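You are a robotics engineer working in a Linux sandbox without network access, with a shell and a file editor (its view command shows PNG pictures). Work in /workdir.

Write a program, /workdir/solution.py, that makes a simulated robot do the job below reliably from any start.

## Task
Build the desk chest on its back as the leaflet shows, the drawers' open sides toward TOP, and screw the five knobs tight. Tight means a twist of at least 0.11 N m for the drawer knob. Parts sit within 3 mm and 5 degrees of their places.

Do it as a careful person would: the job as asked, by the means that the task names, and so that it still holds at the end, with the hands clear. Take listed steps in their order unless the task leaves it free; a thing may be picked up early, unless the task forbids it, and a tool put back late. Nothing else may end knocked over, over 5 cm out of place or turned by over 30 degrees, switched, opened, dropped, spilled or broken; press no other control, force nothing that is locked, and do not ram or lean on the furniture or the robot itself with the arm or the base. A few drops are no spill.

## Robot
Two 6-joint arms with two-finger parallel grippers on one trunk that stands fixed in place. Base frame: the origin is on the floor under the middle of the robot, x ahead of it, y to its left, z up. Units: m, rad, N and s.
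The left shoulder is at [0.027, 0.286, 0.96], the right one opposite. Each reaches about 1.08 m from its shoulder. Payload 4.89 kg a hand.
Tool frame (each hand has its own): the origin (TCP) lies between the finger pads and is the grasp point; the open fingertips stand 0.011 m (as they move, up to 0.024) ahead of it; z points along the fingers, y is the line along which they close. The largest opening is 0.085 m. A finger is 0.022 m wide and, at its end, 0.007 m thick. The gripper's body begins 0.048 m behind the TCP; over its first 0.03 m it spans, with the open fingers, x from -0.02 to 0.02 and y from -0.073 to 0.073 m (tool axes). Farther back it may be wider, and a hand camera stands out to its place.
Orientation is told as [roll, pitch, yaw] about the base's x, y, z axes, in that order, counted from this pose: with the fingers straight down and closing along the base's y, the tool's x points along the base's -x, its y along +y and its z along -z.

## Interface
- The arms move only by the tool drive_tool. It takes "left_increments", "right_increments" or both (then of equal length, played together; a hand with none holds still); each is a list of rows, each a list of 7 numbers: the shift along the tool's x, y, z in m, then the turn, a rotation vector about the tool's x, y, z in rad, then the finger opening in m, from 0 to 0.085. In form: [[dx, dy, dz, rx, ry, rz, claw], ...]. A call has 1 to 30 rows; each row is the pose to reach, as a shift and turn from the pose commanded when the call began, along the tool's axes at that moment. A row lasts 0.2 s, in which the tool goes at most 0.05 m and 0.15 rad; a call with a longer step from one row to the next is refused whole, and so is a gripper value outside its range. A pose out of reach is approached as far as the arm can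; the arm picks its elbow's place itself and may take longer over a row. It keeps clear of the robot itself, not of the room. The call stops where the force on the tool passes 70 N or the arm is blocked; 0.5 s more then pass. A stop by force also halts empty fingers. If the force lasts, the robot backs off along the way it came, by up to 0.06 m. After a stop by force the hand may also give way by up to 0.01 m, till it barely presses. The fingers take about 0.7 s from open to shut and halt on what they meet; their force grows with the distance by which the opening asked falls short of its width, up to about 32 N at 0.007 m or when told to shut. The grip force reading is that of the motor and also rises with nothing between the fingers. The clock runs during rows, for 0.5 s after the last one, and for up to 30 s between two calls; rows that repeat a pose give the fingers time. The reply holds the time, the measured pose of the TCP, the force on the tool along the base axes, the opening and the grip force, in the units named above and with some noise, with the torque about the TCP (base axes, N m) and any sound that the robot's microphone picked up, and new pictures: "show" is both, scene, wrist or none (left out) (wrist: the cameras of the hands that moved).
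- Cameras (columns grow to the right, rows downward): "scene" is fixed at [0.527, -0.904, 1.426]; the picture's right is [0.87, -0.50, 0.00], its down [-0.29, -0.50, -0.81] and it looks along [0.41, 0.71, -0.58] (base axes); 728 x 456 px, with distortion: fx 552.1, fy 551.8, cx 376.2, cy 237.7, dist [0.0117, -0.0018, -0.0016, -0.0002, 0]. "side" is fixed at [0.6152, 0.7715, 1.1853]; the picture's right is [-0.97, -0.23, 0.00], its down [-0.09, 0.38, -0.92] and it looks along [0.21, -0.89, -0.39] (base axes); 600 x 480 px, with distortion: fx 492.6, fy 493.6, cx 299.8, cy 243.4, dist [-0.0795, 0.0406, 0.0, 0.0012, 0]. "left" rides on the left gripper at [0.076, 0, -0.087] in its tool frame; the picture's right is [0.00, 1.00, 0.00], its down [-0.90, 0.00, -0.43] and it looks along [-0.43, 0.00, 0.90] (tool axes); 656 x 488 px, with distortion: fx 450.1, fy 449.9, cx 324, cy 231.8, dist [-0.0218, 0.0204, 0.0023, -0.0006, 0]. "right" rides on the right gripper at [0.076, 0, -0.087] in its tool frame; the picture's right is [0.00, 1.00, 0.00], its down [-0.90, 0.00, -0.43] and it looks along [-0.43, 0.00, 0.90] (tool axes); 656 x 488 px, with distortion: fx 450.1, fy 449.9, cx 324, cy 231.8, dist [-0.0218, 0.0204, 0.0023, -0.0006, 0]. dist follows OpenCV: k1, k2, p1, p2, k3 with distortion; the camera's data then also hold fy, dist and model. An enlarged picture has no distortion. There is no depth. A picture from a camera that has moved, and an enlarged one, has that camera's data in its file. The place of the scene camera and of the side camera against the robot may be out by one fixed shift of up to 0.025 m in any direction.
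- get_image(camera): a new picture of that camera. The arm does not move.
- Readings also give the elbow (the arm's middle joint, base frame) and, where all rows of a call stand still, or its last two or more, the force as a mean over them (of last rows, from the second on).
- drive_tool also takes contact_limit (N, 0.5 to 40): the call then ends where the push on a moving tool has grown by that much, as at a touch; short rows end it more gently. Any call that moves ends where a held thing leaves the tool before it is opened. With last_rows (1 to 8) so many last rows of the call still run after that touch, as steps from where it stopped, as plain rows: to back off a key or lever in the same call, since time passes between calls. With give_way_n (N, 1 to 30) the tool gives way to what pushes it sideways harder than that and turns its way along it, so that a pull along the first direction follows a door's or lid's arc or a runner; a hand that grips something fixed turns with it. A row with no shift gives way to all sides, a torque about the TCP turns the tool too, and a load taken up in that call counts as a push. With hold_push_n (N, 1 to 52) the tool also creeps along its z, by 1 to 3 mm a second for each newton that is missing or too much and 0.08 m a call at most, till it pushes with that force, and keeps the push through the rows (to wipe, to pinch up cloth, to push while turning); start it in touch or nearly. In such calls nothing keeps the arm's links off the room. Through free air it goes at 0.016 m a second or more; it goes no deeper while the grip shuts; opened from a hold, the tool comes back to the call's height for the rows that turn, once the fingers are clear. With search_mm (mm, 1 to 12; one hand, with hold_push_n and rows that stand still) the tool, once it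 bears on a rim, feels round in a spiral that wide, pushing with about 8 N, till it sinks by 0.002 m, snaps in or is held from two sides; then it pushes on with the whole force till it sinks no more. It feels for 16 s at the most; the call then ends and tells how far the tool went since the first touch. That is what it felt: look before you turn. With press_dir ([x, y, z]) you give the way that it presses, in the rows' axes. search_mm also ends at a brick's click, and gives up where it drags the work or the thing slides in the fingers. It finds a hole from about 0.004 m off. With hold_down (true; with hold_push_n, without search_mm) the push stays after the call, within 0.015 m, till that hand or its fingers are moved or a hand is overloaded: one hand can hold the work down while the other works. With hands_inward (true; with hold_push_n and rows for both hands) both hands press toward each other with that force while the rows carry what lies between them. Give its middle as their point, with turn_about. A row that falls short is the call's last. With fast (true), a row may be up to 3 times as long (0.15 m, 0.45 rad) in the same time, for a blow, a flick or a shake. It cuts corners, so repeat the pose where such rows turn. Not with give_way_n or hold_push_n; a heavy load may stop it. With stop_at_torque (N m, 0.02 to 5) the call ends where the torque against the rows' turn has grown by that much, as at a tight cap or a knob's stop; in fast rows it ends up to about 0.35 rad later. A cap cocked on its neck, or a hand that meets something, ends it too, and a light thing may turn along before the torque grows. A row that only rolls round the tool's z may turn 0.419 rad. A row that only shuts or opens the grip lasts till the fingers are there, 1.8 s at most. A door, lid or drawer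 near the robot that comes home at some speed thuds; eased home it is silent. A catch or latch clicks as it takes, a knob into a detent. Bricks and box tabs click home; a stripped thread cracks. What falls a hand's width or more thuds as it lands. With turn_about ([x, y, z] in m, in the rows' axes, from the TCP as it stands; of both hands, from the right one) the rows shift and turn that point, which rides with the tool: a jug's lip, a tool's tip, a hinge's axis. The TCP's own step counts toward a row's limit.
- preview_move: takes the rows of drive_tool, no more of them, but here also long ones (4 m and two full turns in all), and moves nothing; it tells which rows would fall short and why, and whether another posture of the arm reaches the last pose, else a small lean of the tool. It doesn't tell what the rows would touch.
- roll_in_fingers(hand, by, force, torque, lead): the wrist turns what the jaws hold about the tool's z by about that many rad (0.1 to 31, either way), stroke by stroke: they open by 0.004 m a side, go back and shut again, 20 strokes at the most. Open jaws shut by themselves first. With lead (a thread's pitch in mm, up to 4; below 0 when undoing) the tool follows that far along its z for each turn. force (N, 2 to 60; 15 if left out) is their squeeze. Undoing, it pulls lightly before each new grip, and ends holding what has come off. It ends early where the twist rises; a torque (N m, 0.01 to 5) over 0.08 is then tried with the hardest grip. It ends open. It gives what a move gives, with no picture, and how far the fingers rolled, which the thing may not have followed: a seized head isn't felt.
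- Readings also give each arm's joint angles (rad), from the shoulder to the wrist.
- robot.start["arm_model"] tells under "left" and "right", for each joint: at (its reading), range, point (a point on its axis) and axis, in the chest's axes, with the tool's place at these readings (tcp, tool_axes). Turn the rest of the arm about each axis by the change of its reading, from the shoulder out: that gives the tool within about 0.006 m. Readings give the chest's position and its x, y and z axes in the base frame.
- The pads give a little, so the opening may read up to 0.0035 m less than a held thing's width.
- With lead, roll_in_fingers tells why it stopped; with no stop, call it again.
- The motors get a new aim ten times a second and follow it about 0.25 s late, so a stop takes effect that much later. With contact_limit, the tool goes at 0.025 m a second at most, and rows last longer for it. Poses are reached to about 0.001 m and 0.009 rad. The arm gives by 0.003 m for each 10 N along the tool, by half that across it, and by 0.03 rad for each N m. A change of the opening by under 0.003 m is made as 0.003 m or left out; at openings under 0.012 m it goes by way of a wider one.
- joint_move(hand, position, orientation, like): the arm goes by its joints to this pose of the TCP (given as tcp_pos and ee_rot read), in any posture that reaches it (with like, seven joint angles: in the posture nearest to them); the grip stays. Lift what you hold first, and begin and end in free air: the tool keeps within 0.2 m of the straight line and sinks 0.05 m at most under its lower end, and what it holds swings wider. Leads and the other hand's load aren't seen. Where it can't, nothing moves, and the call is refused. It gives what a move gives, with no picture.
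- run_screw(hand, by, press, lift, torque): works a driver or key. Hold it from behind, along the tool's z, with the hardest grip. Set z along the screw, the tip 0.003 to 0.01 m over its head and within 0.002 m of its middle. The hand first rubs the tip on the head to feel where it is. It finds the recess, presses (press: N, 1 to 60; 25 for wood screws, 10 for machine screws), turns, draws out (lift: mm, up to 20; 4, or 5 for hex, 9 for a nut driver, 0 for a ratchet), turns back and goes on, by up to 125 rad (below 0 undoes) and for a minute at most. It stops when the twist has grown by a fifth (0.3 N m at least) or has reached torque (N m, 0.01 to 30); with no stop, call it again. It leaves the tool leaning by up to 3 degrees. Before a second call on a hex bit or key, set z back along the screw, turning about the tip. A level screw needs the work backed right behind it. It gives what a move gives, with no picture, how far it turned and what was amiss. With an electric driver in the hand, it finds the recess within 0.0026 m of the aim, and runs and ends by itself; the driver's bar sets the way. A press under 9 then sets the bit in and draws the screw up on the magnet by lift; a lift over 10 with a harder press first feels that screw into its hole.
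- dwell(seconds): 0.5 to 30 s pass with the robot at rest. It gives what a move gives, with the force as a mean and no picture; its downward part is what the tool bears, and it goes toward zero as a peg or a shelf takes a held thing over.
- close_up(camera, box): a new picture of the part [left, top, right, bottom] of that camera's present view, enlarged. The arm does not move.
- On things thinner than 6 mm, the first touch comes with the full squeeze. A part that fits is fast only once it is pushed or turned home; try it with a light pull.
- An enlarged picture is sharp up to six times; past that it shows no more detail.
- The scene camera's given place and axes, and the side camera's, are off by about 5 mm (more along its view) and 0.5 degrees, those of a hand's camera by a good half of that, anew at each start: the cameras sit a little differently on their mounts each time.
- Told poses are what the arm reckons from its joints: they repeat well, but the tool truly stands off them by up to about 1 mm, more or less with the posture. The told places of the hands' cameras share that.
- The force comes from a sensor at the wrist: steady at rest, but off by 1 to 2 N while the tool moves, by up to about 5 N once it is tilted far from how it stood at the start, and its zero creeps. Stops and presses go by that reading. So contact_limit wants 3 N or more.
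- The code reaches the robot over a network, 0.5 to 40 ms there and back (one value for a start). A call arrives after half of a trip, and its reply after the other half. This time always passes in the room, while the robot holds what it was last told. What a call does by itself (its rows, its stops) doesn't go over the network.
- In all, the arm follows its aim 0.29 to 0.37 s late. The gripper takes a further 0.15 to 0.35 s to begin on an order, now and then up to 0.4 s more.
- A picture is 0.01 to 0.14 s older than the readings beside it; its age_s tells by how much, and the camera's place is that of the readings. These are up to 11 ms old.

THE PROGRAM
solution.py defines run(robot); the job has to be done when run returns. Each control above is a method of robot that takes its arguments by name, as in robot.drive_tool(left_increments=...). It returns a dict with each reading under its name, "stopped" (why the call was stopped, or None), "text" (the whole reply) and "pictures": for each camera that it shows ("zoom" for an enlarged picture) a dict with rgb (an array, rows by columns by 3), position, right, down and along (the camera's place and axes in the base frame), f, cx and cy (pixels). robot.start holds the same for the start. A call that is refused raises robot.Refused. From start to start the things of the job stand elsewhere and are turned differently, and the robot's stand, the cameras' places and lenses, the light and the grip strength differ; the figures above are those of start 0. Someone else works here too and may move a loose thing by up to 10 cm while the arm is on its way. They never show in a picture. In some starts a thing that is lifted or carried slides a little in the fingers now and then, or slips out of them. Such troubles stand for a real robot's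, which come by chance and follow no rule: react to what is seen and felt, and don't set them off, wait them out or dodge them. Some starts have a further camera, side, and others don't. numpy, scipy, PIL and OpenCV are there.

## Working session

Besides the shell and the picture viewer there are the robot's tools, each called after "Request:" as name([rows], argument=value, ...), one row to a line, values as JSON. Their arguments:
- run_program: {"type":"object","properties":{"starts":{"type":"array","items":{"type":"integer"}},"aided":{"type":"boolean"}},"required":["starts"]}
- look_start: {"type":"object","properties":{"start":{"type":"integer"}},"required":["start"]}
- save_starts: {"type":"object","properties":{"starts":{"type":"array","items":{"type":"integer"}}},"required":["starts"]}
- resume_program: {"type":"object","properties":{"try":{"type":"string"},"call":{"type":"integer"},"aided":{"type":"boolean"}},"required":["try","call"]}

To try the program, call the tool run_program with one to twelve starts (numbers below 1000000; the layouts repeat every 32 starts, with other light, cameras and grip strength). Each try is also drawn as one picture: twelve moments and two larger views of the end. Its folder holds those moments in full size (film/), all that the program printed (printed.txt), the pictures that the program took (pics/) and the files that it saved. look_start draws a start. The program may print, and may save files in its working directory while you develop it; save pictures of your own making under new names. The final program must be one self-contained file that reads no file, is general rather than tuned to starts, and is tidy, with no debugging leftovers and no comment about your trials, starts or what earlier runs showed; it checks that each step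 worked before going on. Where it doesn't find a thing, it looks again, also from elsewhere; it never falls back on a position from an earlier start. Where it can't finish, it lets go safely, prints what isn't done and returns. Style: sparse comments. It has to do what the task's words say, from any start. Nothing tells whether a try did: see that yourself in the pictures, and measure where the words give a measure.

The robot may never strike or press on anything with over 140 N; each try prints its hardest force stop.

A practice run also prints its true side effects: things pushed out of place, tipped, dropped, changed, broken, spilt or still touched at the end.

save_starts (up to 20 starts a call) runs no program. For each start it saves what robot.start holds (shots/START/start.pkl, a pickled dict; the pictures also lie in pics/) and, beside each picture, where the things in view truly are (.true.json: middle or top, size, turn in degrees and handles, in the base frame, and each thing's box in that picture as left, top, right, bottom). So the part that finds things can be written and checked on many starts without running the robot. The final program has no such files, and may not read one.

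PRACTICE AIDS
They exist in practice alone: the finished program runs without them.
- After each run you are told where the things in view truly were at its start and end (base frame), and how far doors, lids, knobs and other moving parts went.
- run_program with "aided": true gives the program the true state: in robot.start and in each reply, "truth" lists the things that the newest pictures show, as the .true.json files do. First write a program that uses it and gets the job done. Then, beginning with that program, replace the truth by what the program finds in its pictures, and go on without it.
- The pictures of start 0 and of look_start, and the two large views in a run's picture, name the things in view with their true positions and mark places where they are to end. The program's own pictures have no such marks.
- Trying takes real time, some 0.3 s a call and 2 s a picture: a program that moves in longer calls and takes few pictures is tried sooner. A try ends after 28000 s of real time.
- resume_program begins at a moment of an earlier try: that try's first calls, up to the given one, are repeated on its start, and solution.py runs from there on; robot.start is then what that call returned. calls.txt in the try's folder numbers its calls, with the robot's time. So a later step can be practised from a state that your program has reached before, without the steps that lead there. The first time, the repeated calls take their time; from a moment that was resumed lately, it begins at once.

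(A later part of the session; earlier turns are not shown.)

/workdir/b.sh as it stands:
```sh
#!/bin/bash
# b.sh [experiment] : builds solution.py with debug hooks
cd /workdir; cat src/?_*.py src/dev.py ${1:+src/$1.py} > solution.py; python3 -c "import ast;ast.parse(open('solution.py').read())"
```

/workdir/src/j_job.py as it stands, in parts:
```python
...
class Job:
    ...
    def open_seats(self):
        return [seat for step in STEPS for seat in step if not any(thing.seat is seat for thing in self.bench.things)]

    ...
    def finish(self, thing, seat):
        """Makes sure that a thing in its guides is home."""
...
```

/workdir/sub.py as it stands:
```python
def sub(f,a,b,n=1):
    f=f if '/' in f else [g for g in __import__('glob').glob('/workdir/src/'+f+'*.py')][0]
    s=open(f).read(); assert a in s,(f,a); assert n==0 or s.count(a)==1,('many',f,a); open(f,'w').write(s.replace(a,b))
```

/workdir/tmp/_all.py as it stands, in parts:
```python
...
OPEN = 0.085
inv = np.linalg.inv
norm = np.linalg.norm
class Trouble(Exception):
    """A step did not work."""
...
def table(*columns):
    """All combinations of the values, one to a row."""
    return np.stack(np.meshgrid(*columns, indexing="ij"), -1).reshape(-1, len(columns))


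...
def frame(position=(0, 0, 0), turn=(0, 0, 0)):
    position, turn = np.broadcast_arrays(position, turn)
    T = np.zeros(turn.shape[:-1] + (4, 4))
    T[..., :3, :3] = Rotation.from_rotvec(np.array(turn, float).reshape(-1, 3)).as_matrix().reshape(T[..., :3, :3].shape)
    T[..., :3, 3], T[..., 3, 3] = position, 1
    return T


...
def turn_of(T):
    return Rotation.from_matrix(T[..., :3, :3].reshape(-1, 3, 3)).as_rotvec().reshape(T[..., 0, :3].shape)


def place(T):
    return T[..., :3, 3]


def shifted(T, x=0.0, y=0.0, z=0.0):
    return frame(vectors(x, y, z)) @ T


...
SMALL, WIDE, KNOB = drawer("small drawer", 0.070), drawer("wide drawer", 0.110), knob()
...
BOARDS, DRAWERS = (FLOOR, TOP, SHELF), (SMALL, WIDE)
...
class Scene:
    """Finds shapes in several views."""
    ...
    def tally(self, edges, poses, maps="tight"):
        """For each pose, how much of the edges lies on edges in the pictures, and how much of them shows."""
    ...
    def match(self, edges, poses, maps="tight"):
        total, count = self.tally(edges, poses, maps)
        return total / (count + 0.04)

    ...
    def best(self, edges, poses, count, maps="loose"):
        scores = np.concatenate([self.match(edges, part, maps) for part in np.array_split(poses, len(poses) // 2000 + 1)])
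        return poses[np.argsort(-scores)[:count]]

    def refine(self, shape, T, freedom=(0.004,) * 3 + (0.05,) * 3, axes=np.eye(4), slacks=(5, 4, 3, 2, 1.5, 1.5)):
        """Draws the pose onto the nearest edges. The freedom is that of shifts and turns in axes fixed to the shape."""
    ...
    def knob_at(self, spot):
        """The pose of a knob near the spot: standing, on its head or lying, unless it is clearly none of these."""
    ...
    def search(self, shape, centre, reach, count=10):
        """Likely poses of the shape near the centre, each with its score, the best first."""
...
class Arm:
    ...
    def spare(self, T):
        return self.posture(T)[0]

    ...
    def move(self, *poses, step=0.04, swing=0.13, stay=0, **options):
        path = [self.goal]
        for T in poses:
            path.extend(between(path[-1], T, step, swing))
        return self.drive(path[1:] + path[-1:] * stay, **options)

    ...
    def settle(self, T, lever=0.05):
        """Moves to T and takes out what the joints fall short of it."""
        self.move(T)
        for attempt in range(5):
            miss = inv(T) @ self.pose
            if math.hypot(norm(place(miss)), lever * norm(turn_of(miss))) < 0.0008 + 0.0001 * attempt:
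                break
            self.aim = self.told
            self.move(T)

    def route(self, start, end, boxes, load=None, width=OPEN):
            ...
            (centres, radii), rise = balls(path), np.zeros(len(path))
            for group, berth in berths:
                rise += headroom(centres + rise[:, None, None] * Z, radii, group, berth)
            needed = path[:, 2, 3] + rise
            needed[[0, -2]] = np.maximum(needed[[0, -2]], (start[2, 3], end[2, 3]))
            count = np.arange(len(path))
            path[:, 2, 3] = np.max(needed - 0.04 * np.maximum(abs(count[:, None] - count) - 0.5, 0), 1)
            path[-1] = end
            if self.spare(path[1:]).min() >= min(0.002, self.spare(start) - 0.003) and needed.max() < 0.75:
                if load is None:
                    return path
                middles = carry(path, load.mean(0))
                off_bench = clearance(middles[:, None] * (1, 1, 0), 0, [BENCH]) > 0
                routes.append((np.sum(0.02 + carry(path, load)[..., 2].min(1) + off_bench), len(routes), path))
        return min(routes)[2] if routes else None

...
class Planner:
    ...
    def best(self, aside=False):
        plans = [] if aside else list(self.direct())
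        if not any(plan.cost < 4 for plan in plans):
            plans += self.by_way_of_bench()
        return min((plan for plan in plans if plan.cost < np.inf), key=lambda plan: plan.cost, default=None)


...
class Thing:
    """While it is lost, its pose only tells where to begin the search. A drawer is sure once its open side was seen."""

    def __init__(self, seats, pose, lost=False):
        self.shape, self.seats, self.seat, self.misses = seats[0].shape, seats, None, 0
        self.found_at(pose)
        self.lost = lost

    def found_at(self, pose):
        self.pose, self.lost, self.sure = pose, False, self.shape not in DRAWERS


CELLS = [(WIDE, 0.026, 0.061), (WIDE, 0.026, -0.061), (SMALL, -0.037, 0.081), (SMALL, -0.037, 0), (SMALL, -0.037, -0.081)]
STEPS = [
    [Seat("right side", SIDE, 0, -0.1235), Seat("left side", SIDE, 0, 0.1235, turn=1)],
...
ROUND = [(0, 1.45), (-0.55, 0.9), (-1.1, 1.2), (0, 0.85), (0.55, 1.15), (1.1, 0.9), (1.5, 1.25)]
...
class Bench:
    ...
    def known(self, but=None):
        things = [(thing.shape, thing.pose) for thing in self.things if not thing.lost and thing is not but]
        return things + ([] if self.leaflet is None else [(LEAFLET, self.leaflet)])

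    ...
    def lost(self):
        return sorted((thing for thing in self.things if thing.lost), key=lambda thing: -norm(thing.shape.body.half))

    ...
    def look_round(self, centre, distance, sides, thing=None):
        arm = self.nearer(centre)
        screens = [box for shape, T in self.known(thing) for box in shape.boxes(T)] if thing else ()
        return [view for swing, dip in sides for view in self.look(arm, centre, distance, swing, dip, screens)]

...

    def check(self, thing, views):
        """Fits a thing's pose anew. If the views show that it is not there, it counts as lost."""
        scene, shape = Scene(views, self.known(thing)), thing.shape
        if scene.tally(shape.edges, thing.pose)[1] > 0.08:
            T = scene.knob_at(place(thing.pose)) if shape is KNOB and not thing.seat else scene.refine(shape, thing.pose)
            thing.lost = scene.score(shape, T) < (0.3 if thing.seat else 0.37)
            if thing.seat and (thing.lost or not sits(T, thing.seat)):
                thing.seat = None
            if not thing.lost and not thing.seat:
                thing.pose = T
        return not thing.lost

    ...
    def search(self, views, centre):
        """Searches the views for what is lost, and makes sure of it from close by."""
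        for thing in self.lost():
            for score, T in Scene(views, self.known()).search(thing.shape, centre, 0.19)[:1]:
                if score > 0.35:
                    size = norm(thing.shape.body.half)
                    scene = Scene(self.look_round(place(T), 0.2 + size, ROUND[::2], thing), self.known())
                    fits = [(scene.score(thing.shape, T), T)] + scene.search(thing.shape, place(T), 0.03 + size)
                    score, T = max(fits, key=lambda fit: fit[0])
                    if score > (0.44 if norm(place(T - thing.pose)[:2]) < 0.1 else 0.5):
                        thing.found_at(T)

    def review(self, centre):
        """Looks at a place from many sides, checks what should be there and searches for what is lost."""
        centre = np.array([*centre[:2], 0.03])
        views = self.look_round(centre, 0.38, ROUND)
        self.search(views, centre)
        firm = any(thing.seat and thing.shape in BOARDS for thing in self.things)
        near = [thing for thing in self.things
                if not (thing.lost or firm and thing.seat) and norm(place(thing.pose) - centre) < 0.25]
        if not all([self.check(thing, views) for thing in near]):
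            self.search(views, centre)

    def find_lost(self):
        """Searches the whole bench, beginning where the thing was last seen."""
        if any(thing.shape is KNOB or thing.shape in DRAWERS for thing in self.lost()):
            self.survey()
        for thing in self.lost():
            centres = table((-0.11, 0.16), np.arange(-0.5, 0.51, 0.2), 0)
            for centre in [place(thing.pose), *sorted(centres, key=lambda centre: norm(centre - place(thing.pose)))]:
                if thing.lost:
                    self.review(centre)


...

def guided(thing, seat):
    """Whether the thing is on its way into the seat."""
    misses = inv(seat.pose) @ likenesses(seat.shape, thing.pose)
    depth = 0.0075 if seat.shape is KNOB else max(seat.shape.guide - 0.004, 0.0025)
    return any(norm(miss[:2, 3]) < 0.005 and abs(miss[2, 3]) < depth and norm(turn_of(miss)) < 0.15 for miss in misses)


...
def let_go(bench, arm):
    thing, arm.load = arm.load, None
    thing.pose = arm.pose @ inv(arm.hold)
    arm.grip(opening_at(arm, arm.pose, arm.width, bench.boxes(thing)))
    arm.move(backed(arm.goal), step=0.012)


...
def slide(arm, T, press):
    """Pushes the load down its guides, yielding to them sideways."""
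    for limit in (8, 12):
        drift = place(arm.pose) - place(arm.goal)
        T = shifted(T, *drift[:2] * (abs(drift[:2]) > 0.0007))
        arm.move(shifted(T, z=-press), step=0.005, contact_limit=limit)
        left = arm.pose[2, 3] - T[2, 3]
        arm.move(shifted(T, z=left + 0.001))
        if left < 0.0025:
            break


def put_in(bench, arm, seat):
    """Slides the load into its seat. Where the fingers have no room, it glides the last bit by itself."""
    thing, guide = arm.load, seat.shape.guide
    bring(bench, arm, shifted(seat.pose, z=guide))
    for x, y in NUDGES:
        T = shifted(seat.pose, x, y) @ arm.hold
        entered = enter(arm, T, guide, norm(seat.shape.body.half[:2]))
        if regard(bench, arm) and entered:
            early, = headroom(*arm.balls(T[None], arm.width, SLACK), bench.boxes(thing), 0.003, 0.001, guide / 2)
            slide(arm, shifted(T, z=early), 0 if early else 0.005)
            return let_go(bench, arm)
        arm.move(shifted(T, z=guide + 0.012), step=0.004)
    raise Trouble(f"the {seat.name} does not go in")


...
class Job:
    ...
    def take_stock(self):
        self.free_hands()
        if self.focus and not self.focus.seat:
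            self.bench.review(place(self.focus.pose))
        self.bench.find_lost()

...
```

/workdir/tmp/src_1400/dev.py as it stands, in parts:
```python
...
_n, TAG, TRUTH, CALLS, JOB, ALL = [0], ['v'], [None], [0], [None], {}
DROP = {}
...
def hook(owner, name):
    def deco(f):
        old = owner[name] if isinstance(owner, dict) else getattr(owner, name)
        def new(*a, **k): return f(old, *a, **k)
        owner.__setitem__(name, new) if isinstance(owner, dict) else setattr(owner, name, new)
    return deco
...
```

```bash
cd /workdir && cp -r src tmp/src_1510 && cat > tmp/e1.py <<'EOF'
from sub import sub
# --- confirm
sub('g_','''    def check(self, thing, views):
        """Fits a thing's pose anew. If the views show that it is not there, it counts as lost."""
        scene, shape = Scene(views, self.known(thing)), thing.shape
        if scene.tally(shape.edges, thing.pose)[1] > 0.08:
            T = scene.knob_at(place(thing.pose)) if shape is KNOB and not thing.seat else scene.refine(shape, thing.pose)
''','''    def check(self, thing, views):
        """Fits a thing's pose anew. If the views show that it is not there, it counts as lost."""
        scene, shape, T = Scene(views, self.known(thing)), thing.shape, thing.pose
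        if scene.tally(shape.edges, T)[1] > 0.08:
            if thing.seat:
                T, = scene.best(shape.edges, jams(thing.seat), 1, "tight")
            T = scene.knob_at(place(T)) if shape is KNOB and not thing.seat else scene.refine(shape, T)
''')
sub('g_','''def guided(thing, seat):''','''def jams(seat):
    """The poses in which a thing may stand in the guides of the seat: home, too high, or a board also askew."""
    shape = seat.shape
    rise, tilt = table(np.arange(0, 0.75 * shape.guide, 0.002), np.arange(-15, 16) * 0.02 if shape in BOARDS else 0).T
    return shifted(seat.pose @ frame(turn=tilt[:, None] * Y), z=rise + abs(tilt) * shape.body.half[0])


def guided(thing, seat):''')
# --- settle, slide
sub('d_','''        self.move(T)
        for attempt in range(5):
            miss = inv(T) @ self.pose
            if math.hypot(norm(place(miss)), lever * norm(turn_of(miss))) < 0.0008 + 0.0001 * attempt:
                break
            self.aim = self.told
            self.move(T)
''','''        for allowed in (0.0008, 0.0009, 0.001, 0.0011, 0.0012, 0.003):
            self.move(T)
            miss = inv(T) @ self.pose
            if math.hypot(norm(place(miss)), lever * norm(turn_of(miss))) < allowed:
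                return
            self.aim = self.told
        raise Trouble(f"the {self.name} arm does not quite reach")
''')
sub('d_','self.spare(start) - 0.003)','self.spare(start) - 0.008)')
sub('h_','''    """Pushes the load down its guides, yielding to them sideways."""''','''    """Pushes the load down its guides, yielding to them sideways. Tells how far over T it ends."""''')
sub('h_','''        if left < 0.0025:
            break
''','''        if left < 0.0025:
            break
    return left
''')
sub('h_','''            slide(arm, shifted(T, z=early), 0 if early else 0.005)
            return let_go(bench, arm)
''','''            if early + slide(arm, shifted(T, z=early), 0 if early else 0.005) < max(guide - 0.025, 0.005):
                return let_go(bench, arm)
''')
# --- hunches
sub('g_','''    """While it is lost, its pose only tells where to begin the search. A drawer is sure once its open side was seen."""

    def __init__(self, seats, pose, lost=False):
        self.shape, self.seats, self.seat, self.misses = seats[0].shape, seats, None, 0
        self.found_at(pose)
        self.lost = lost

    def found_at(self, pose):
        self.pose, self.lost, self.sure = pose, False, self.shape not in DRAWERS
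''','''    """While it is lost, its pose only tells where to begin the search. A drawer is sure once its open side was seen.

    Hunches are the faint finds of a search, each with its score; guesses are those of them that were acted on.
    """

    def __init__(self, seats, pose, lost=False):
        self.shape, self.seats, self.seat, self.misses, self.guesses = seats[0].shape, seats, None, 0, []
        self.found_at(pose)
        self.lost = lost

    def found_at(self, pose):
        self.pose, self.lost, self.sure, self.hunches = pose, False, self.shape not in DRAWERS, []
''')
sub('g_','''            for score, T in Scene(views, self.known()).search(thing.shape, centre, 0.19)[:1]:
                if score > 0.35:
                    size = norm(thing.shape.body.half)
                    scene = Scene(self.look_round(place(T), 0.2 + size, ROUND[::2], thing), self.known())
                    fits = [(scene.score(thing.shape, T), T)] + scene.search(thing.shape, place(T), 0.03 + size)
                    score, T = max(fits, key=lambda fit: fit[0])
                    if score > (0.44 if norm(place(T - thing.pose)[:2]) < 0.1 else 0.5):
                        thing.found_at(T)
''','''            finds = [find for find in Scene(views, self.known()).search(thing.shape, centre, 0.19) if find[0] > 0.35]
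            if finds:
                _, T = likeliest(finds, [T for _, T in thing.hunches] + thing.guesses)
                size = norm(thing.shape.body.half)
                scene = Scene(self.look_round(place(T), 0.2 + size, ROUND[::2], thing), self.known())
                score, T = likeliest([(scene.score(thing.shape, T), T)] + scene.search(thing.shape, place(T), 0.03 + size))
                thing.hunches.append((score + 0.06 * (norm(place(T - thing.pose)[:2]) < 0.1), T))
                if score > 0.57:
                    thing.found_at(T)
''')
sub('g_','''        """Searches the whole bench, beginning where the thing was last seen."""
''','''        """Searches the whole bench, beginning where a thing was last seen. With no clear find, it goes by the best hunch."""
''')
sub('g_','''        for thing in self.lost():
            centres = table((-0.11, 0.16), np.arange(-0.5, 0.51, 0.2), 0)
            for centre in [place(thing.pose), *sorted(centres, key=lambda centre: norm(centre - place(thing.pose)))]:
                if thing.lost:
                    self.review(centre)
''','''        centres = [place(thing.pose) for thing in self.lost()] + list(table((-0.11, 0.16), np.arange(-0.5, 0.51, 0.2), 0))
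        while centres and self.lost():
            self.review(centres.pop(np.argmin(norm(centres - place(self.lost()[0].pose), axis=1))))
        for thing in self.lost():
            hunches = [(score, T) for score, T in thing.hunches if score > 0.5 and Scene([], self.known()).fits(thing.shape, T)]
            if hunches:
                thing.found_at(likeliest(hunches, thing.guesses)[1])
                thing.guesses.append(thing.pose)


def near(T, others):
    """How many of the other poses are at about the same place."""
    return sum(norm(place(T - other)) < 0.015 for other in others)


def likeliest(finds, tried=()):
    return max(finds, key=lambda find: find[0] - 0.1 * near(find[1], tried))
''')
sub('g_','''        near = [thing for thing in self.things
                if not (thing.lost or firm and thing.seat) and norm(place(thing.pose) - centre) < 0.25]
        if not all([self.check(thing, views) for thing in near]):''','''        around = [thing for thing in self.things
                  if not (thing.lost or firm and thing.seat) and norm(place(thing.pose) - centre) < 0.25]
        if not all([self.check(thing, views) for thing in around]):''')
sub('j_','''        if self.focus and not self.focus.seat:
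            self.bench.review''','''        if self.focus and not self.focus.seat:
            self.focus.lost |= near(self.focus.pose, self.focus.guesses) > 0
            self.bench.review''')
EOF
PYTHONPATH=.:$PYTHONPATH python3 tmp/e1.py && grep -n "near\b" src/?_*.py | cut -c1-140; awk 'length>130{print FILENAME": "FNR}' src/?_*.py; cat rs.sh; grep -n "ADVANCE" runs/055_start120/log.txt | head -4;  grep -n "ADVANCE" runs/050_start102/log.txt | head -4; sed -n 155,168p runs/055_start120/calls.txt | cut -c1-150
```

```text
src/a_base.py:123:        near = np.all((place(box.pose) + extent > low) & (place(box.pose) - extent < high), 1)
src/a_base.py:124:        if near.any():
src/a_base.py:125:            x, y, z = abs(box.pose[:3, :3].T @ (sets[near] - place(box.pose)).reshape(-1, 3).T) - box.half[:, None]
src/a_base.py:127:            least[near] = np.minimum(least[near], (distance.reshape(-1, sets.shape[1]) - radii).min(1))
src/c_vision.py:162:        """How well an edge that nothing known accounts for lies near each pixel, from 0 to 255."""
src/c_vision.py:254:        """Straight edges in space, near the centre, on which the views agree."""
src/c_vision.py:260:            near = norm(np.cross(centre - sight.view.eye, unit(rays.sum(1))), axis=1) < reach + 0.05
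src/c_vision.py:261:            keep = near & (sight.lookup(sight.taken, middles, bins) == 0) & (sight.lookup(sight.depth, middles / 2) > 0)
src/c_vision.py:350:        """The pose of a knob near the spot: standing, on its head or lying, unless it is clearly none of these."""
src/c_vision.py:389:        """Likely poses of the shape near the centre, each with its score, the best first."""
src/c_vision.py:425:    """The foot of a grey stud near that point of a drawer's front, if one shows."""
src/e_station.py:34:    """The pixel of a grey screw head on red near the spot, if one shows."""
src/g_bench.py:259:def near(T, others):
src/g_bench.py:265:    return max(finds, key=lambda find: find[0] - 0.1 * near(find[1], tried))
src/i_drag.py:41:    level, near = under(fixed, -0.002), under(bench.boxes(thing), 0.012 if wide else 0.04)
src/i_drag.py:43:    toll = 1 + 30 * np.sqrt(near) + 4 * (spots[..., 0] < -0.21) + 20 * (abs(spots[..., 1]) > 0.52)
src/i_drag.py:49:        goal = (near < 0.001) & (abs(spots[..., 0] + 0.1) < 0.1)
src/j_job.py:128:            self.focus.lost |= near(self.focus.pose, self.focus.guesses) > 0
#!/bin/bash
# rs.sh run:call ... : appends saved states to solution.py for resume_program
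cd /workdir; python3 - "$@" <<'Q'
import sys,base64,re
for a in sys.argv[1:]:
    run,call=a.split(':')
    t=[float(re.search(r' t(\d+) ',l).group(1)) for l in open(f'runs/{run}/log.txt') if l.startswith(f'    {call} ')][0]
    open('solution.py','a').write('\nRESUME[%r] = %r\n'%(t,base64.b64encode(open(f'runs/{run}/state_{call}.pkl','rb').read())))
Q
29:ADVANCE call 51 open 20
47:ADVANCE call 70 open 20
76:ADVANCE call 103 open 19
103:ADVANCE call 132 open 18
29:ADVANCE call 49 open 20
66:ADVANCE call 89 open 19
105:ADVANCE call 130 open 18
137:ADVANCE call 164 open 17
155 338.8 s get_image
156 339.2 s close_up
157 342.9 s drive_tool
158 344.1 s drive_tool
159 345.6 s drive_tool
160 346.6 s drive_tool
161 348.2 s drive_tool
162 350.2 s drive_tool
163 356.3 s drive_tool
164 357.1 s get_image
165 360.3 s drive_tool
166 360.6 s get_image
167 363.5 s drive_tool
168 365.6 s drive_tool
```

```bash
cd /workdir && sed -i 's/def near(T, others):/def visits(T, others):/; s/0.1 \* near(find\[1\], tried)/0.1 * visits(find[1], tried)/' src/g_bench.py && sed -i 's/|= near(self.focus.pose/|= visits(self.focus.pose/' src/j_job.py
for r in 055_start160:131 055_start164:131; do d=${r%:*}; n=$(grep -n "${r#*:}_home" runs/$d/log.txt | cut -d: -f1); sed -n "$((n-30)),$((n))p" runs/$d/log.txt | grep -v "^     *[0-9]* . t.*XXX" | cut -c1-165 | (grep "ADVANCE\|PLAN\|regard"; true); sed -n "$((n-9)),$((n))p" runs/$d/log.txt | cut -c1-170; done
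cat > src/x9.py <<'EOF'
DROP.update(most=3)
@hook(Job, 'advance')
def _(old, self):
    raise RuntimeError('enough')
def _resumed(job):
    for a in job.bench.arms: a.aim, a.claw = a.told, min(a.gap, OPEN)
    seat = job.open_seats()[0]
    thing = next(t for t in job.bench.things if seat in t.seats)
    thing.pose = seat.pose
    job.finish(thing, seat)
ALL['resumed'] = _resumed
EOF
```

```text
ADVANCE call 367 open 11
PLAN foot T[-0.1592  0.2948  0.0477][-0.01 -0.05  0.01]  2.42 l w28 tip[6 0 0] tilt0.57 -> left foot
 regard 127 True s0.69/0.69 d[-1.  -0.3 -0.1][  1 -20   0] TAKEN truth[ 0  0 -1] y-90.0 t3
 regard 129 True s0.65/0.68 d[ 0.5 -0.3 -0.8][  0 -36   0] TAKEN truth[ 0  0 -1] y-90.0 t2
    387 l t806 5 T[0.0822 0.1233 0.1506][-0.   -0.53  0.  ] e [ 0.6 -0.2 -0.3 -0.3  1.   0.6] F [1.3 0.8 0.8] M [-0.14  0.15 -0.09] b-0.07 g 0.0281 m0.017 
    388 l t808 5 T[0.0819 0.1232 0.1483][-0.   -0.54 -0.  ] e [ 0.3 -0.3 -0.6 -0.3 -3.  -1.4] F [2.5 1.1 0.9] M [-0.05 -0.01 -0.05] b-0.39 g 0.0281 m0.018 
 regard 129 True s0.65/0.68 d[ 0.5 -0.3 -0.8][  0 -36   0] TAKEN truth[ 0  0 -1] y-90.0 t2
    391 l t815 12 T[0.0819 0.1234 0.0945][-0.   -0.54  0.  ] e [ 0.4 -0.1  0.9 -0.3 -1.   0.6] F [-0.2  0.9  3.5] M [-0.07  0.02 -0.07] b-0.21 g 0.0281 m0.022 
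    392 l t816 1 T[0.0819 0.1234 0.0942][-0.   -0.54  0.  ] e [ 0.4 -0.1 -1.3 -0.3 -1.   0.6] F [-0.   0.6  1.4] M [-0.05 -0.   -0.06] b-0.10 g 0.0281 m0.022 
    393 l t818 1 T[0.082  0.1234 0.0954][-0.   -0.54  0.  ] e [ 0.5 -0.1 -0.1 -0.3 -1.1  0.6] F [0.4 0.8 1.2] M [-0.1   0.14 -0.11] b0.00 g 0.0481 m0.022 
    394 l t820 5 T[0.0555 0.1237 0.1373][-0.   -0.54 -0.  ] e [-0.5  0.1 -1.2 -0.3 -1.1 -1.4] F [0.2 0.5 0.6] M [-0.08  0.1  -0.08] b0.03 g 0.0481 m0.043 
    395 l t823 12 T[0.0253 0.2006 0.2539][-0.13 -0.26 -0.89] e [-0.2 -0.  -0.5 -0.8  1.3  1.9] F [0.3 0.3 0.3] M [-0.04  0.05 -0.06] b-0.01 g 0.0849 m0.019 
    397 l t827 11 T[-0.0117  0.1139  0.2537][ 0.02 -0.28  0.1 ] e [-0.3  0.1 -0.7  6.5 -1.3 -1.7] F [0.9 0.1 0.3] M [-0.04  0.15 -0.02] b0.01 g 0.0849 m0.019 
 check 131_home_l foot seated s0.49 vis0.31 d[-1.2 -0.7 -1.3][-10  12   4] truth[ 2  1 23] y-90.0 t2
ADVANCE call 365 open 11
PLAN foot T[-0.1599  0.296   0.0466][0.   0.   0.03]  2.32 l w28 tip[8 0 8] tilt0.52 -> left foot
 regard 127 True s0.69/0.70 d[-1.7  0.1  0. ][ 0 67  0] TAKEN truth[0 0 1] y-90.0 t2
 regard 129 True s0.67/0.67 d[-1.5  0.2  0.3][ 0 58  0] TAKEN truth[0 0 1] y-90.0 t2
    385 l t779 5 T[0.0833 0.124  0.1643][-0.   -0.52  0.  ] e [-0.1  0.5  4.  -2.6 -5.8  2.1] F [-0.2 -0.3  4.5] M [0.15 0.04 0.1 ] b-0.26 g 0.0280 m0.013 
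    386 l t781 6 T[0.0832 0.124  0.158 ][-0.   -0.52  0.  ] e [-0.2  0.5 -0.3 -1.8 -1.8  2.6] F [ 0.8 -0.5 -0.1] M [0.11 0.24 0.07] b0.15 g 0.0280 m0.013 
 regard 129 True s0.67/0.67 d[-1.5  0.2  0.3][ 0 58  0] TAKEN truth[0 0 1] y-90.0 t2
    389 l t786 13 T[0.0834 0.1241 0.0946][-0.   -0.52  0.  ] e [-0.   0.6  1.2 -3.5 -1.8  1.7] F [ 2.1 -1.   3.6] M [0.14 0.25 0.11] b-0.27 g 0.0280 m0.018 
    390 l t788 1 T[0.0832 0.1242 0.0947][-0.   -0.52  0.  ] e [-0.2  0.7 -0.9 -1.8 -1.8  2.6] F [ 0.9 -0.7  0.2] M [0.15 0.17 0.11] b0.04 g 0.0280 m0.018 
    391 l t790 1 T[0.0834 0.1241 0.0961][-0.   -0.52  0.  ] e [ 0.   0.6  0.5 -3.6 -3.8  1.7] F [ 0.6 -0.9  2. ] M [0.15 0.14 0.1 ] b-0.08 g 0.0480 m0.019 
    392 l t792 5 T[0.0589 0.1236 0.1385][-0.   -0.52  0.  ] e [ 0.1  0.1 -0.6 -3.6 -3.8  1.7] F [ 1.4 -1.   0.9] M [0.19 0.18 0.11] b-0.06 g 0.0480 m0.037 
    393 l t795 12 T[0.0256 0.2012 0.2542][-0.13 -0.26 -0.9 ] e [-0.1  0.3 -0.1 -2.2 -4.7 -1.3] F [ 1.6 -0.4  0.3] M [ 0.11  0.2  -0.01] b0.02 g 0.0848 m0.021 
    395 l t798 11 T[-0.0117  0.1145  0.2547][ 0.01 -0.28  0.09] e [-0.3  0.3  0.4 -0.  -0.8 -1.9] F [ 1.3 -0.5  0.6] M [0.09 0.18 0.05] b-0.03 g 0.0848 m0.020 
 check 131_home_l foot seated s0.50 vis0.33 d[-0.7 -0.   0.5][ -7 -20   4] truth[ 1  0 13] y-90.0 t1
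```

```bash
cd /workdir && ./b.sh x9 && ./rs.sh 055_start120:132 050_start102:130 055_start160:367 055_start164:365 && tail -c 300 solution.py | cut -c1-80; grep -o "^RESUME\[[0-9.]*\]" solution.py
```

```text
AAAAAAAAAAAAAAAAAAAAAAAAAAAAAAAAAAAAAA8D+UdJRiaG5Oh5RoBWgISwCFlGgKh5RSlChLAUsESw
RESUME[284.0]
RESUME[231.0]
RESUME[763.0]
RESUME[737.0]
```

```bash
cd /workdir && sed -i 's/^RESUME\[284.0\]/RESUME[350.0]/; s/^RESUME\[231.0\]/RESUME[287.0]/; s/^RESUME\[763.0\]/RESUME[820.0]/; s/^RESUME\[737.0\]/RESUME[792.0]/' solution.py && grep -o "^RESUME\[[0-9.]*\]" solution.py
```

```text
RESUME[350.0]
RESUME[287.0]
RESUME[820.0]
RESUME[792.0]
```

Request:
resume_program(try="055_start120", call=162, aided=true)

```text
start 120: the program ran to its end; ended at 377 s after 15 calls; force stops 0; side effects: none; picture: runs/056_start120/film.png
truly, at the start (base frame, m): chest side middle [0.74, 0.47, 0.789], turned 90.0 degrees; chest side middle [0.739, 0.415, 0.789], turned -90.0 degrees; chest top middle [0.91, 0.37, 0.787], turned -90.0 degrees; chest shelf middle [0.96, 0.37, 0.787], turned -90.0 degrees; chest floor middle [0.86, 0.37, 0.787], turned -90.0 degrees; drawer divider middle [0.785, 0.36, 0.786], turned -90.0 degrees; drawer divider middle [0.785, 0.308, 0.786], turned -90.0 degrees; drawer divider middle [0.785, 0.256, 0.786], turned -90.0 degrees; chest foot middle [0.69, 0.345, 0.787], turned -90.0 degrees; chest foot middle [0.69, 0.275, 0.787], turned -90.0 degrees; small drawer middle [0.776, -0.195, 0.787], turned 88.0 degrees; small drawer middle [1.082, -0.21, 0.787], turned 111.0 degrees; small drawer middle [0.915, -0.459, 0.787], turned -116.0 degrees; wide drawer middle [0.933, -0.186, 0.787], turned -91.0 degrees;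 wide drawer middle [0.852, -0.318, 0.787], turned 168.0 degrees; drawer knob middle [0.675, 0.131, 0.751], turned -135.0 degrees
truly, at the end (base frame, m): chest side middle [0.849, 0.173, 0.79], turned 90.0 degrees; chest side middle [0.85, -0.074, 0.79], turned -90.0 degrees; chest top middle [0.91, 0.37, 0.787], turned -90.0 degrees; chest shelf middle [0.96, 0.37, 0.787], turned -90.0 degrees; chest floor middle [0.908, 0.049, 0.792], turned -90.0 degrees; drawer divider middle [0.785, 0.36, 0.786], turned -90.0 degrees; drawer divider middle [0.785, 0.308, 0.786], turned -90.0 degrees; drawer divider middle [0.785, 0.256, 0.786], turned -90.0 degrees; chest foot middle [0.69, 0.345, 0.787], turned -90.0 degrees; chest foot middle [0.69, 0.275, 0.787], turned -90.0 degrees; small drawer middle [0.776, -0.195, 0.787], turned 88.0 degrees; small drawer middle [1.082, -0.21, 0.787], turned 111.0 degrees; small drawer middle [0.915, -0.459, 0.787], turned -116.0 degrees; wide drawer middle [0.933, -0.186, 0.787], turned -91.0 degrees; wide drawer middle [0.852, -0.318, 0.787], turned 168.0 degrees; drawer knob middle [0.675, 0.131, 0.751], turned -135.0 degrees
Stopped: enough
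Not done: top, shelf, right divider, left divider, lower divider, right foot, left foot, drawer 1, drawer 2, drawer 3, drawer 4, drawer 5, knob 1, knob 2, knob 3, knob 4, knob 5
```

Request:
resume_program(try="050_start102", call=159, aided=true)

```text
start 102: the program ran to its end; ended at 316 s after 15 calls; force stops 0; side effects: none; picture: runs/057_start102/film.png
truly, at the start (base frame, m): chest side middle [0.74, 0.42, 0.789], turned 90.0 degrees; chest side middle [0.739, 0.365, 0.789], turned -90.0 degrees; chest top middle [0.91, 0.32, 0.787], turned -90.0 degrees; chest shelf middle [0.96, 0.32, 0.787], turned -90.0 degrees; chest floor middle [0.86, 0.32, 0.787], turned -90.0 degrees; drawer divider middle [0.785, 0.31, 0.786], turned -90.0 degrees; drawer divider middle [0.785, 0.258, 0.786], turned -90.0 degrees; drawer divider middle [0.785, 0.206, 0.786], turned -90.0 degrees; chest foot middle [0.69, 0.295, 0.787], turned -90.0 degrees; chest foot middle [0.69, 0.225, 0.787], turned -90.0 degrees; small drawer middle [0.678, -0.018, 0.787], turned -74.0 degrees; small drawer middle [0.926, -0.513, 0.787], turned -70.0 degrees; small drawer middle [0.785, -0.491, 0.787], turned -45.0 degrees; wide drawer middle [0.731, -0.238, 0.787], turned -24.0 degrees; wide drawer middle [0.926, -0.304, 0.787], turned 125.0 degrees; drawer knob middle [0.827, -0.231, 0.751], turned -13.0 degrees
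truly, at the end (base frame, m): chest side middle [0.849, 0.123, 0.79], turned 90.0 degrees; chest side middle [0.849, -0.124, 0.79], turned -90.0 degrees; chest top middle [0.91, 0.32, 0.787], turned -90.0 degrees; chest shelf middle [0.96, 0.32, 0.787], turned -90.0 degrees; chest floor middle [0.908, -0.001, 0.792], turned -90.0 degrees; drawer divider middle [0.785, 0.31, 0.786], turned -90.0 degrees; drawer divider middle [0.785, 0.258, 0.786], turned -90.0 degrees; drawer divider middle [0.785, 0.206, 0.786], turned -90.0 degrees; chest foot middle [0.69, 0.295, 0.787], turned -90.0 degrees; chest foot middle [0.69, 0.225, 0.787], turned -90.0 degrees; small drawer middle [0.678, -0.018, 0.787], turned -74.0 degrees; small drawer middle [0.926, -0.513, 0.787], turned -70.0 degrees; small drawer middle [0.785, -0.491, 0.787], turned -45.0 degrees; wide drawer middle [0.731, -0.238, 0.787], turned -24.0 degrees; wide drawer middle [0.926, -0.304, 0.787], turned 125.0 degrees; drawer knob middle [0.827, -0.231, 0.751], turned -13.0 degrees
Stopped: enough
Not done: top, shelf, right divider, left divider, lower divider, right foot, left foot, drawer 1, drawer 2, drawer 3, drawer 4, drawer 5, knob 1, knob 2, knob 3, knob 4, knob 5
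```

Request:
resume_program(try="055_start160", call=394, aided=true)

```text
start 160: the program ran to its end; ended at 832 s after 5 calls; force stops 0; side effects: none; picture: runs/058_start160/film.png
truly, at the start (base frame, m): chest side middle [0.789, 0.32, 0.789], turned 90.0 degrees; chest side middle [0.789, 0.265, 0.789], turned -90.0 degrees; chest top middle [0.96, 0.22, 0.787], turned -90.0 degrees; chest shelf middle [1.01, 0.22, 0.787], turned -90.0 degrees; chest floor middle [0.91, 0.22, 0.787], turned -90.0 degrees; drawer divider middle [0.835, 0.21, 0.786], turned -90.0 degrees; drawer divider middle [0.835, 0.158, 0.786], turned -90.0 degrees; drawer divider middle [0.835, 0.106, 0.786], turned -90.0 degrees; chest foot middle [0.74, 0.195, 0.787], turned -90.0 degrees; chest foot middle [0.74, 0.125, 0.787], turned -90.0 degrees; small drawer middle [1.075, -0.25, 0.787], turned -55.0 degrees; small drawer middle [0.795, -0.459, 0.787], turned 157.0 degrees; small drawer middle [0.903, -0.335, 0.787], turned -67.0 degrees; wide drawer middle [1.073, -0.386, 0.787], turned -89.0 degrees; wide drawer middle [0.961, -0.44, 0.787], turned -156.0 degrees; drawer knob middle [0.785, -0.311, 0.751], turned 155.0 degrees
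truly, at the end (base frame, m): chest side middle [0.899, 0.024, 0.79], turned 90.0 degrees; chest side middle [0.899, -0.223, 0.79], turned -90.0 degrees; chest top middle [0.831, -0.1, 0.792], turned -90.0 degrees; chest shelf middle [0.894, -0.1, 0.792], turned -90.0 degrees; chest floor middle [0.957, -0.1, 0.792], turned -90.0 degrees; drawer divider middle [0.926, -0.1, 0.792], turned -90.0 degrees; drawer divider middle [0.862, -0.059, 0.792], turned -90.0 degrees; drawer divider middle [0.863, -0.14, 0.792], turned -90.0 degrees; chest foot middle [0.987, 0.024, 0.814], turned -90.0 degrees; chest foot middle [0.986, -0.223, 0.792], turned -90.0 degrees; small drawer middle [1.075, -0.25, 0.787], turned -55.0 degrees; small drawer middle [0.795, -0.459, 0.787], turned 157.0 degrees; small drawer middle [0.903, -0.335, 0.787], turned -67.0 degrees; wide drawer middle [1.073, -0.386, 0.787], turned -89.0 degrees; wide drawer middle [0.961, -0.44, 0.787], turned -156.0 degrees; drawer knob middle [0.785, -0.311, 0.751], turned 155.0 degrees
Trouble: the right arm fell short
Stopped: enough
Not done: drawer 1, drawer 2, drawer 3, drawer 4, drawer 5, knob 1, knob 2, knob 3, knob 4, knob 5
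```

```bash
cd /workdir && cut -c1-190 runs/056_start120/log.txt | head -16; cut -c1-220 runs/058_start160/log.txt | head; cat runs/058_start160/calls.txt | tail -7
```

```text
    1 l t356 26 T[0.0027 0.0703 0.2911][-0.06 -0.12 -0.91] e [-0.5  0.   0.1 -1.5 -2.5 -0.7] F [-0.1 -0.4  0.2] M [ 0.03 -0.03  0.01] b-0.04 g 0.0851 m0.045 
    3 l t359 11 T[-0.0304 -0.0082  0.2906][ 0.   -0.13  0.09] e [ 0.5 -0.5 -0.5 -1.8 -1.5 -2. ] F [-0.3  0.   0.1] M [-0.01 -0.06  0.03] b-0.02 g 0.0851 m0.045 
 check 002_home_l floor ok s0.59 vis0.54 d[ 0.4 -0.5 26.1][  1 189  -3] truth[ 0 11 -1] y-90.0 t11
 PRESS
    5 l t362 7 T[ 0.0496 -0.0669  0.1867][-0.1  -0.39 -0.47] e [ 0.   0.5 -0.4  1.1  0.6  0.9] F [-0.  -1.1  1. ] M [0.16 0.04 0.08] b-0.01 g 0.0000 m0.052 
    6 l t365 14 T[ 0.0502 -0.0675  0.1212][-0.1  -0.39 -0.47] e [ 0.6 -0.1  3.8  0.7 -0.3  0.9] F [-0.8 -0.8  5.9] M [0.23 0.01 0.1 ] b-0.17 g 0.0000 m0.062 
    7 l t366 1 T[ 0.0498 -0.0675  0.1576][-0.1  -0.39 -0.47] e [ 0.2 -0.2  0.1  1.1  0.6  0.9] F [ 0.1 -1.3  1.5] M [0.19 0.06 0.08] b-0.04 g 0.0000 m0.057 
    8 l t368 9 T[0.0032 0.0701 0.2914][-0.05 -0.12 -0.91] e [-0.  -0.2  0.3  2.7 -3.   5.7] F [ 0.1 -0.7  0.2] M [ 0.11 -0.02  0.02] b-0.02 g 0.0851 m0.044 
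    10 l t371 11 T[-0.0309 -0.0077  0.2913][ 0.01 -0.13  0.08] e [-0.   0.   0.2  0.1 -0.4 -3.7] F [ 0.1 -0.4  0.1] M [0.06 0.01 0.01] b-0.01 g 0.0851 m0.045 
 check 004_home_l floor seated s0.72 vis0.51 d[-0.7 -0.1  0.9][-4 -2  1] truth[ 1  0 -1] y-90.0 t0
    12 l t376 16 T[-0.32    0.4005  0.2997][-0.31 -0.65 -0.86] e [-0.2 -0.3 -0.5  3.1 -4.8  1.7] F [ 0.8 -3.1  1.7] M [0.45 0.16 0.16] b-0.03 g 0.0851 m0.431 
    13 r t377 4 T[-0.3204 -0.5001  0.2996][ 0.35 -0.64  0.96] e [-0.1 -0.1 -0.1 -1.6  0.3  1.5] F [1.6 1.4 1.5] M [-0.24  0.27  0.11] b-0.02 g 0.0851 m0.410 
END ['top', 'shelf', 'right divider', 'left divider', 'lower divider', 'right foot', 'left foot', 'drawer 1', 'drawer 2', 'drawer 3', 'drawer 4', 'drawer 5', 'knob 1', 'knob 2', 'knob 3', 'k
    1 r t823 19 T[-0.0701  0.0338  0.2235][ 0.03 -0.48  0.11] e [-73.8 -94.   17.9   2.7 -50.2 161.9] F [-0.9  0.5 -0.2] M [-0.05 -0.14 -0.07] b-0.01 g 0.0849 m0.152 
    2 l t828 20 T[-0.3706  0.5483  0.3016][-0.34 -0.64 -0.94] e [ 0.6 -0.6  2.   3.9  2.1 -0.2] F [1.3 0.6 1.7] M [ 0.04  0.23 -0.19] b-0.02 g 0.0851 m0.412 
    3 r t832 16 T[-0.37   -0.35    0.2996][ 0.26 -0.67  0.73] e [-0.8  0.6 -0.3  0.5 -4.3 -0.4] F [1.2 1.2 1. ] M [-0.17  0.24 -0.05] b0.01 g 0.0849 m0.454 
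END ['drawer 1', 'drawer 2', 'drawer 3', 'drawer 4', 'drawer 5', 'knob 1', 'knob 2', 'knob 3', 'knob 4', 'knob 5']
393 817.7 s drive_tool
394 819.6 s drive_tool
395 819.7 s get_image
396 819.7 s get_image
397 823.1 s drive_tool
398 827.8 s drive_tool
399 831.7 s drive_tool
```

```bash
cd /workdir && sed -i 's/^    seat = job.open_seats()\[0\]/    job.bench.parked = job.bench.right\n    seat = job.open_seats()[0]/' solution.py src/x9.py && tail -n 16 solution.py | cut -c1-80 | grep -n parked
```

```text
3:    job.bench.parked = job.bench.right
```

Request:
resume_program(try="055_start160", call=394, aided=true)

```text
start 160: the program ran to its end; ended at 844 s after 15 calls; force stops 0; side effects: none; picture: runs/059_start160/film.png
truly, at the start (base frame, m): chest side middle [0.789, 0.32, 0.789], turned 90.0 degrees; chest side middle [0.789, 0.265, 0.789], turned -90.0 degrees; chest top middle [0.96, 0.22, 0.787], turned -90.0 degrees; chest shelf middle [1.01, 0.22, 0.787], turned -90.0 degrees; chest floor middle [0.91, 0.22, 0.787], turned -90.0 degrees; drawer divider middle [0.835, 0.21, 0.786], turned -90.0 degrees; drawer divider middle [0.835, 0.158, 0.786], turned -90.0 degrees; drawer divider middle [0.835, 0.106, 0.786], turned -90.0 degrees; chest foot middle [0.74, 0.195, 0.787], turned -90.0 degrees; chest foot middle [0.74, 0.125, 0.787], turned -90.0 degrees; small drawer middle [1.075, -0.25, 0.787], turned -55.0 degrees; small drawer middle [0.795, -0.459, 0.787], turned 157.0 degrees; small drawer middle [0.903, -0.335, 0.787], turned -67.0 degrees; wide drawer middle [1.073, -0.386, 0.787], turned -89.0 degrees; wide drawer middle [0.961, -0.44, 0.787], turned -156.0 degrees; drawer knob middle [0.785, -0.311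, 0.751], turned 155.0 degrees
truly, at the end (base frame, m): chest side middle [0.899, 0.024, 0.79], turned 90.0 degrees; chest side middle [0.899, -0.223, 0.79], turned -90.0 degrees; chest top middle [0.831, -0.1, 0.792], turned -90.0 degrees; chest shelf middle [0.894, -0.1, 0.792], turned -90.0 degrees; chest floor middle [0.957, -0.1, 0.792], turned -90.0 degrees; drawer divider middle [0.926, -0.1, 0.792], turned -90.0 degrees; drawer divider middle [0.862, -0.059, 0.792], turned -90.0 degrees; drawer divider middle [0.863, -0.14, 0.792], turned -90.0 degrees; chest foot middle [0.987, 0.024, 0.792], turned -89.0 degrees; chest foot middle [0.986, -0.223, 0.792], turned -90.0 degrees; small drawer middle [1.075, -0.25, 0.787], turned -55.0 degrees; small drawer middle [0.795, -0.459, 0.787], turned 157.0 degrees; small drawer middle [0.903, -0.335, 0.787], turned -67.0 degrees; wide drawer middle [1.073, -0.386, 0.787], turned -89.0 degrees; wide drawer middle [0.961, -0.44, 0.787], turned -156.0 degrees; drawer knob middle [0.785, -0.311, 0.751], turned 155.0 degrees
Stopped: enough
Not done: drawer 1, drawer 2, drawer 3, drawer 4, drawer 5, knob 1, knob 2, knob 3, knob 4, knob 5
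```

```bash
cd /workdir && cut -c1-190 runs/059_start160/log.txt | head -16
```

```text
    1 l t823 12 T[0.0257 0.2005 0.2554][-0.12 -0.25 -0.89] e [ 0.2 -0.1  1.   1.5  3.1  3.9] F [ 0.4 -0.1  0.3] M [ 0.01  0.04 -0.04] b-0.02 g 0.0849 m0.018 
    3 l t826 11 T[-0.0111  0.1135  0.2549][ 0.01 -0.27  0.1 ] e [ 0.3 -0.3  0.5 -4.6  3.7  0.3] F [ 0.7  1.2 -0.2] M [-0.2   0.12 -0.08] b0.03 g 0.0849 m0.018 
 check 002_home_l foot ok s0.68 vis0.44 d[-1.  -0.5 21.8][-2 28 10] truth[2 1 0] y-90.0 t2
 PRESS
    5 l t828 6 T[0.0673 0.1281 0.1686][-0.12 -0.59 -0.4 ] e [-0.  -0.3  0.6  5.1  3.5 -2.3] F [0.1 0.8 1.7] M [-0.08  0.16 -0.12] b0.00 g 0.0000 m0.052 
    6 l t831 11 T[0.0676 0.1286 0.1205][-0.12 -0.6  -0.39] e [ 0.3  0.2  3.5 -4.1 -5.6 -1.7] F [-0.2  1.3  7.2] M [-0.05  0.3  -0.12] b-0.26 g 0.0000 m0.058 
    7 l t832 1 T[0.0678 0.1285 0.1565][-0.12 -0.59 -0.39] e [ 0.5  0.2 -0.5 -2.6 -1.9 -2.7] F [0.7 0.7 0.9] M [-0.08  0.16 -0.12] b-0.00 g 0.0000 m0.055 
    8 l t834 8 T[0.0257 0.2005 0.2548][-0.12 -0.26 -0.89] e [ 0.2 -0.1  0.4  2.1 -2.5  2.2] F [0.7 0.4 0.7] M [-0.07  0.12 -0.07] b-0.03 g 0.0851 m0.019 
    10 l t838 11 T[-0.011   0.114   0.2546][ 0.01 -0.28  0.1 ] e [ 0.4  0.2  0.2 -3.1 -1.2 -0.4] F [-0.1  0.7  0.4] M [-0.12  0.01 -0.05] b0.01 g 0.0851 m0.020 
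 check 004_home_l foot seated s0.66 vis0.33 d[-1.2 -0.2  0.5][ 3  8 14] truth[ 2  1 -1] y-89.0 t0
    12 l t842 18 T[-0.3707  0.5489  0.2999][-0.34 -0.64 -0.93] e [0.5 0.  0.3 3.9 0.2 1.1] F [1.3 1.1 1.2] M [-0.04  0.2  -0.19] b-0.01 g 0.0851 m0.414 
    13 r t844 4 T[-0.3688 -0.3507  0.3005][ 0.26 -0.67  0.73] e [ 0.4 -0.1  0.6 -0.2 -3.6  0.6] F [-0.   0.8  0.7] M [-0.13  0.08 -0.1 ] b0.02 g 0.0849 m0.452 
END ['drawer 1', 'drawer 2', 'drawer 3', 'drawer 4', 'drawer 5', 'knob 1', 'knob 2', 'knob 3', 'knob 4', 'knob 5']
```

```bash
cd /workdir && cat > tmp/dz.py <<'EOF'
import glob,re,collections,numpy as np
D=collections.defaultdict(list)
for log in sorted(glob.glob('runs/05[0145]*/log.txt')):
    for l in open(log):
        m=re.match(r' check \d+_home_. (\S+) seated s(\S+) \S+ d\[(.*?)\]\[(.*?)\] truth\[(.*?)\]',l)
        if m:
            d=np.array(m[3].split(),float); t=np.array(m[5].split(),float); r=np.array(m[4].split(),float)
            if m[1]=='knob' or abs(t[2])<5: D[m[1]].append([*d,np.linalg.norm(d),np.linalg.norm(r),d[2]*(-1 if 't180' in l or 't179' in l else 1)+t[2]])
np.set_printoptions(precision=1,suppress=True,linewidth=150)
for k,v in D.items(): v=np.array(v); print(k,len(v),'mean',v.mean(0),'sd',v.std(0),'max',v.max(0),'min',v.min(0))
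EOF
python3 tmp/dz.py; grep -h "^ stud" runs/05[0145]*/log.txt | awk '{print $2,$3=="None"}' | sort | uniq -c
```

```text
side 76 mean [-0.1  0.1 -0.2  0.8  6.9  0.2] sd [0.6 0.4 0.5 0.3 3.7 0.8] max [ 1.6  1.   1.   1.7 17.1  2.2] min [-1.1 -1.  -1.3  0.2  1.  -1.7]
floor 36 mean [-0.1 -0.4  0.1  1.2  5.9 -0.3] sd [0.7 0.7 0.8 0.5 2.9 0.8] max [ 1.3  0.8  1.8  2.1 14.2  1.7] min [-1.1 -1.6 -1.7  0.2  1.4 -2.3]
top 38 mean [ 0.3 -0.3 -0.2  1.4  5.1 -0.4] sd [0.8 0.7 0.9 0.5 1.8 0.9] max [2.3 1.3 2.  2.6 9.7 1.3] min [-1.2 -1.6 -1.9  0.3  2.  -2.4]
shelf 38 mean [-0.2 -0.3 -0.2  1.   4.1 -0.2] sd [0.6 0.5 0.7 0.4 1.8 0.8] max [0.8 0.8 1.6 1.7 9.1 1.5] min [-1.7 -1.2 -1.5  0.2  1.  -1.7]
divider 113 mean [ 0.1 -0.1 -0.3  0.8  7.4 -0.4] sd [0.5 0.4 0.4 0.3 2.7 0.7] max [ 1.4  1.   1.   1.7 16.4  1.7] min [-1.5 -1.1 -1.3  0.1  1.4 -2.4]
foot 71 mean [-1.2 -0.1  0.3  1.5 17.5 -0.2] sd [0.6 0.6 0.6 0.5 5.  0.8] max [ 0.6  1.2  2.   2.9 26.7  1.7] min [-2.4 -1.4 -1.4  0.4  5.4 -2.1]
knob 173 mean [  0.   -0.2   0.5   0.9   5.1 -50.9] sd [  0.4   0.6   0.4   0.4   2.2 128.8] max [ 1.6  1.5  1.7  2.3 10.3  2.3] min [  -0.8   -1.8   -0.6    0.1    0.  -836.9]
    373 2 0
```

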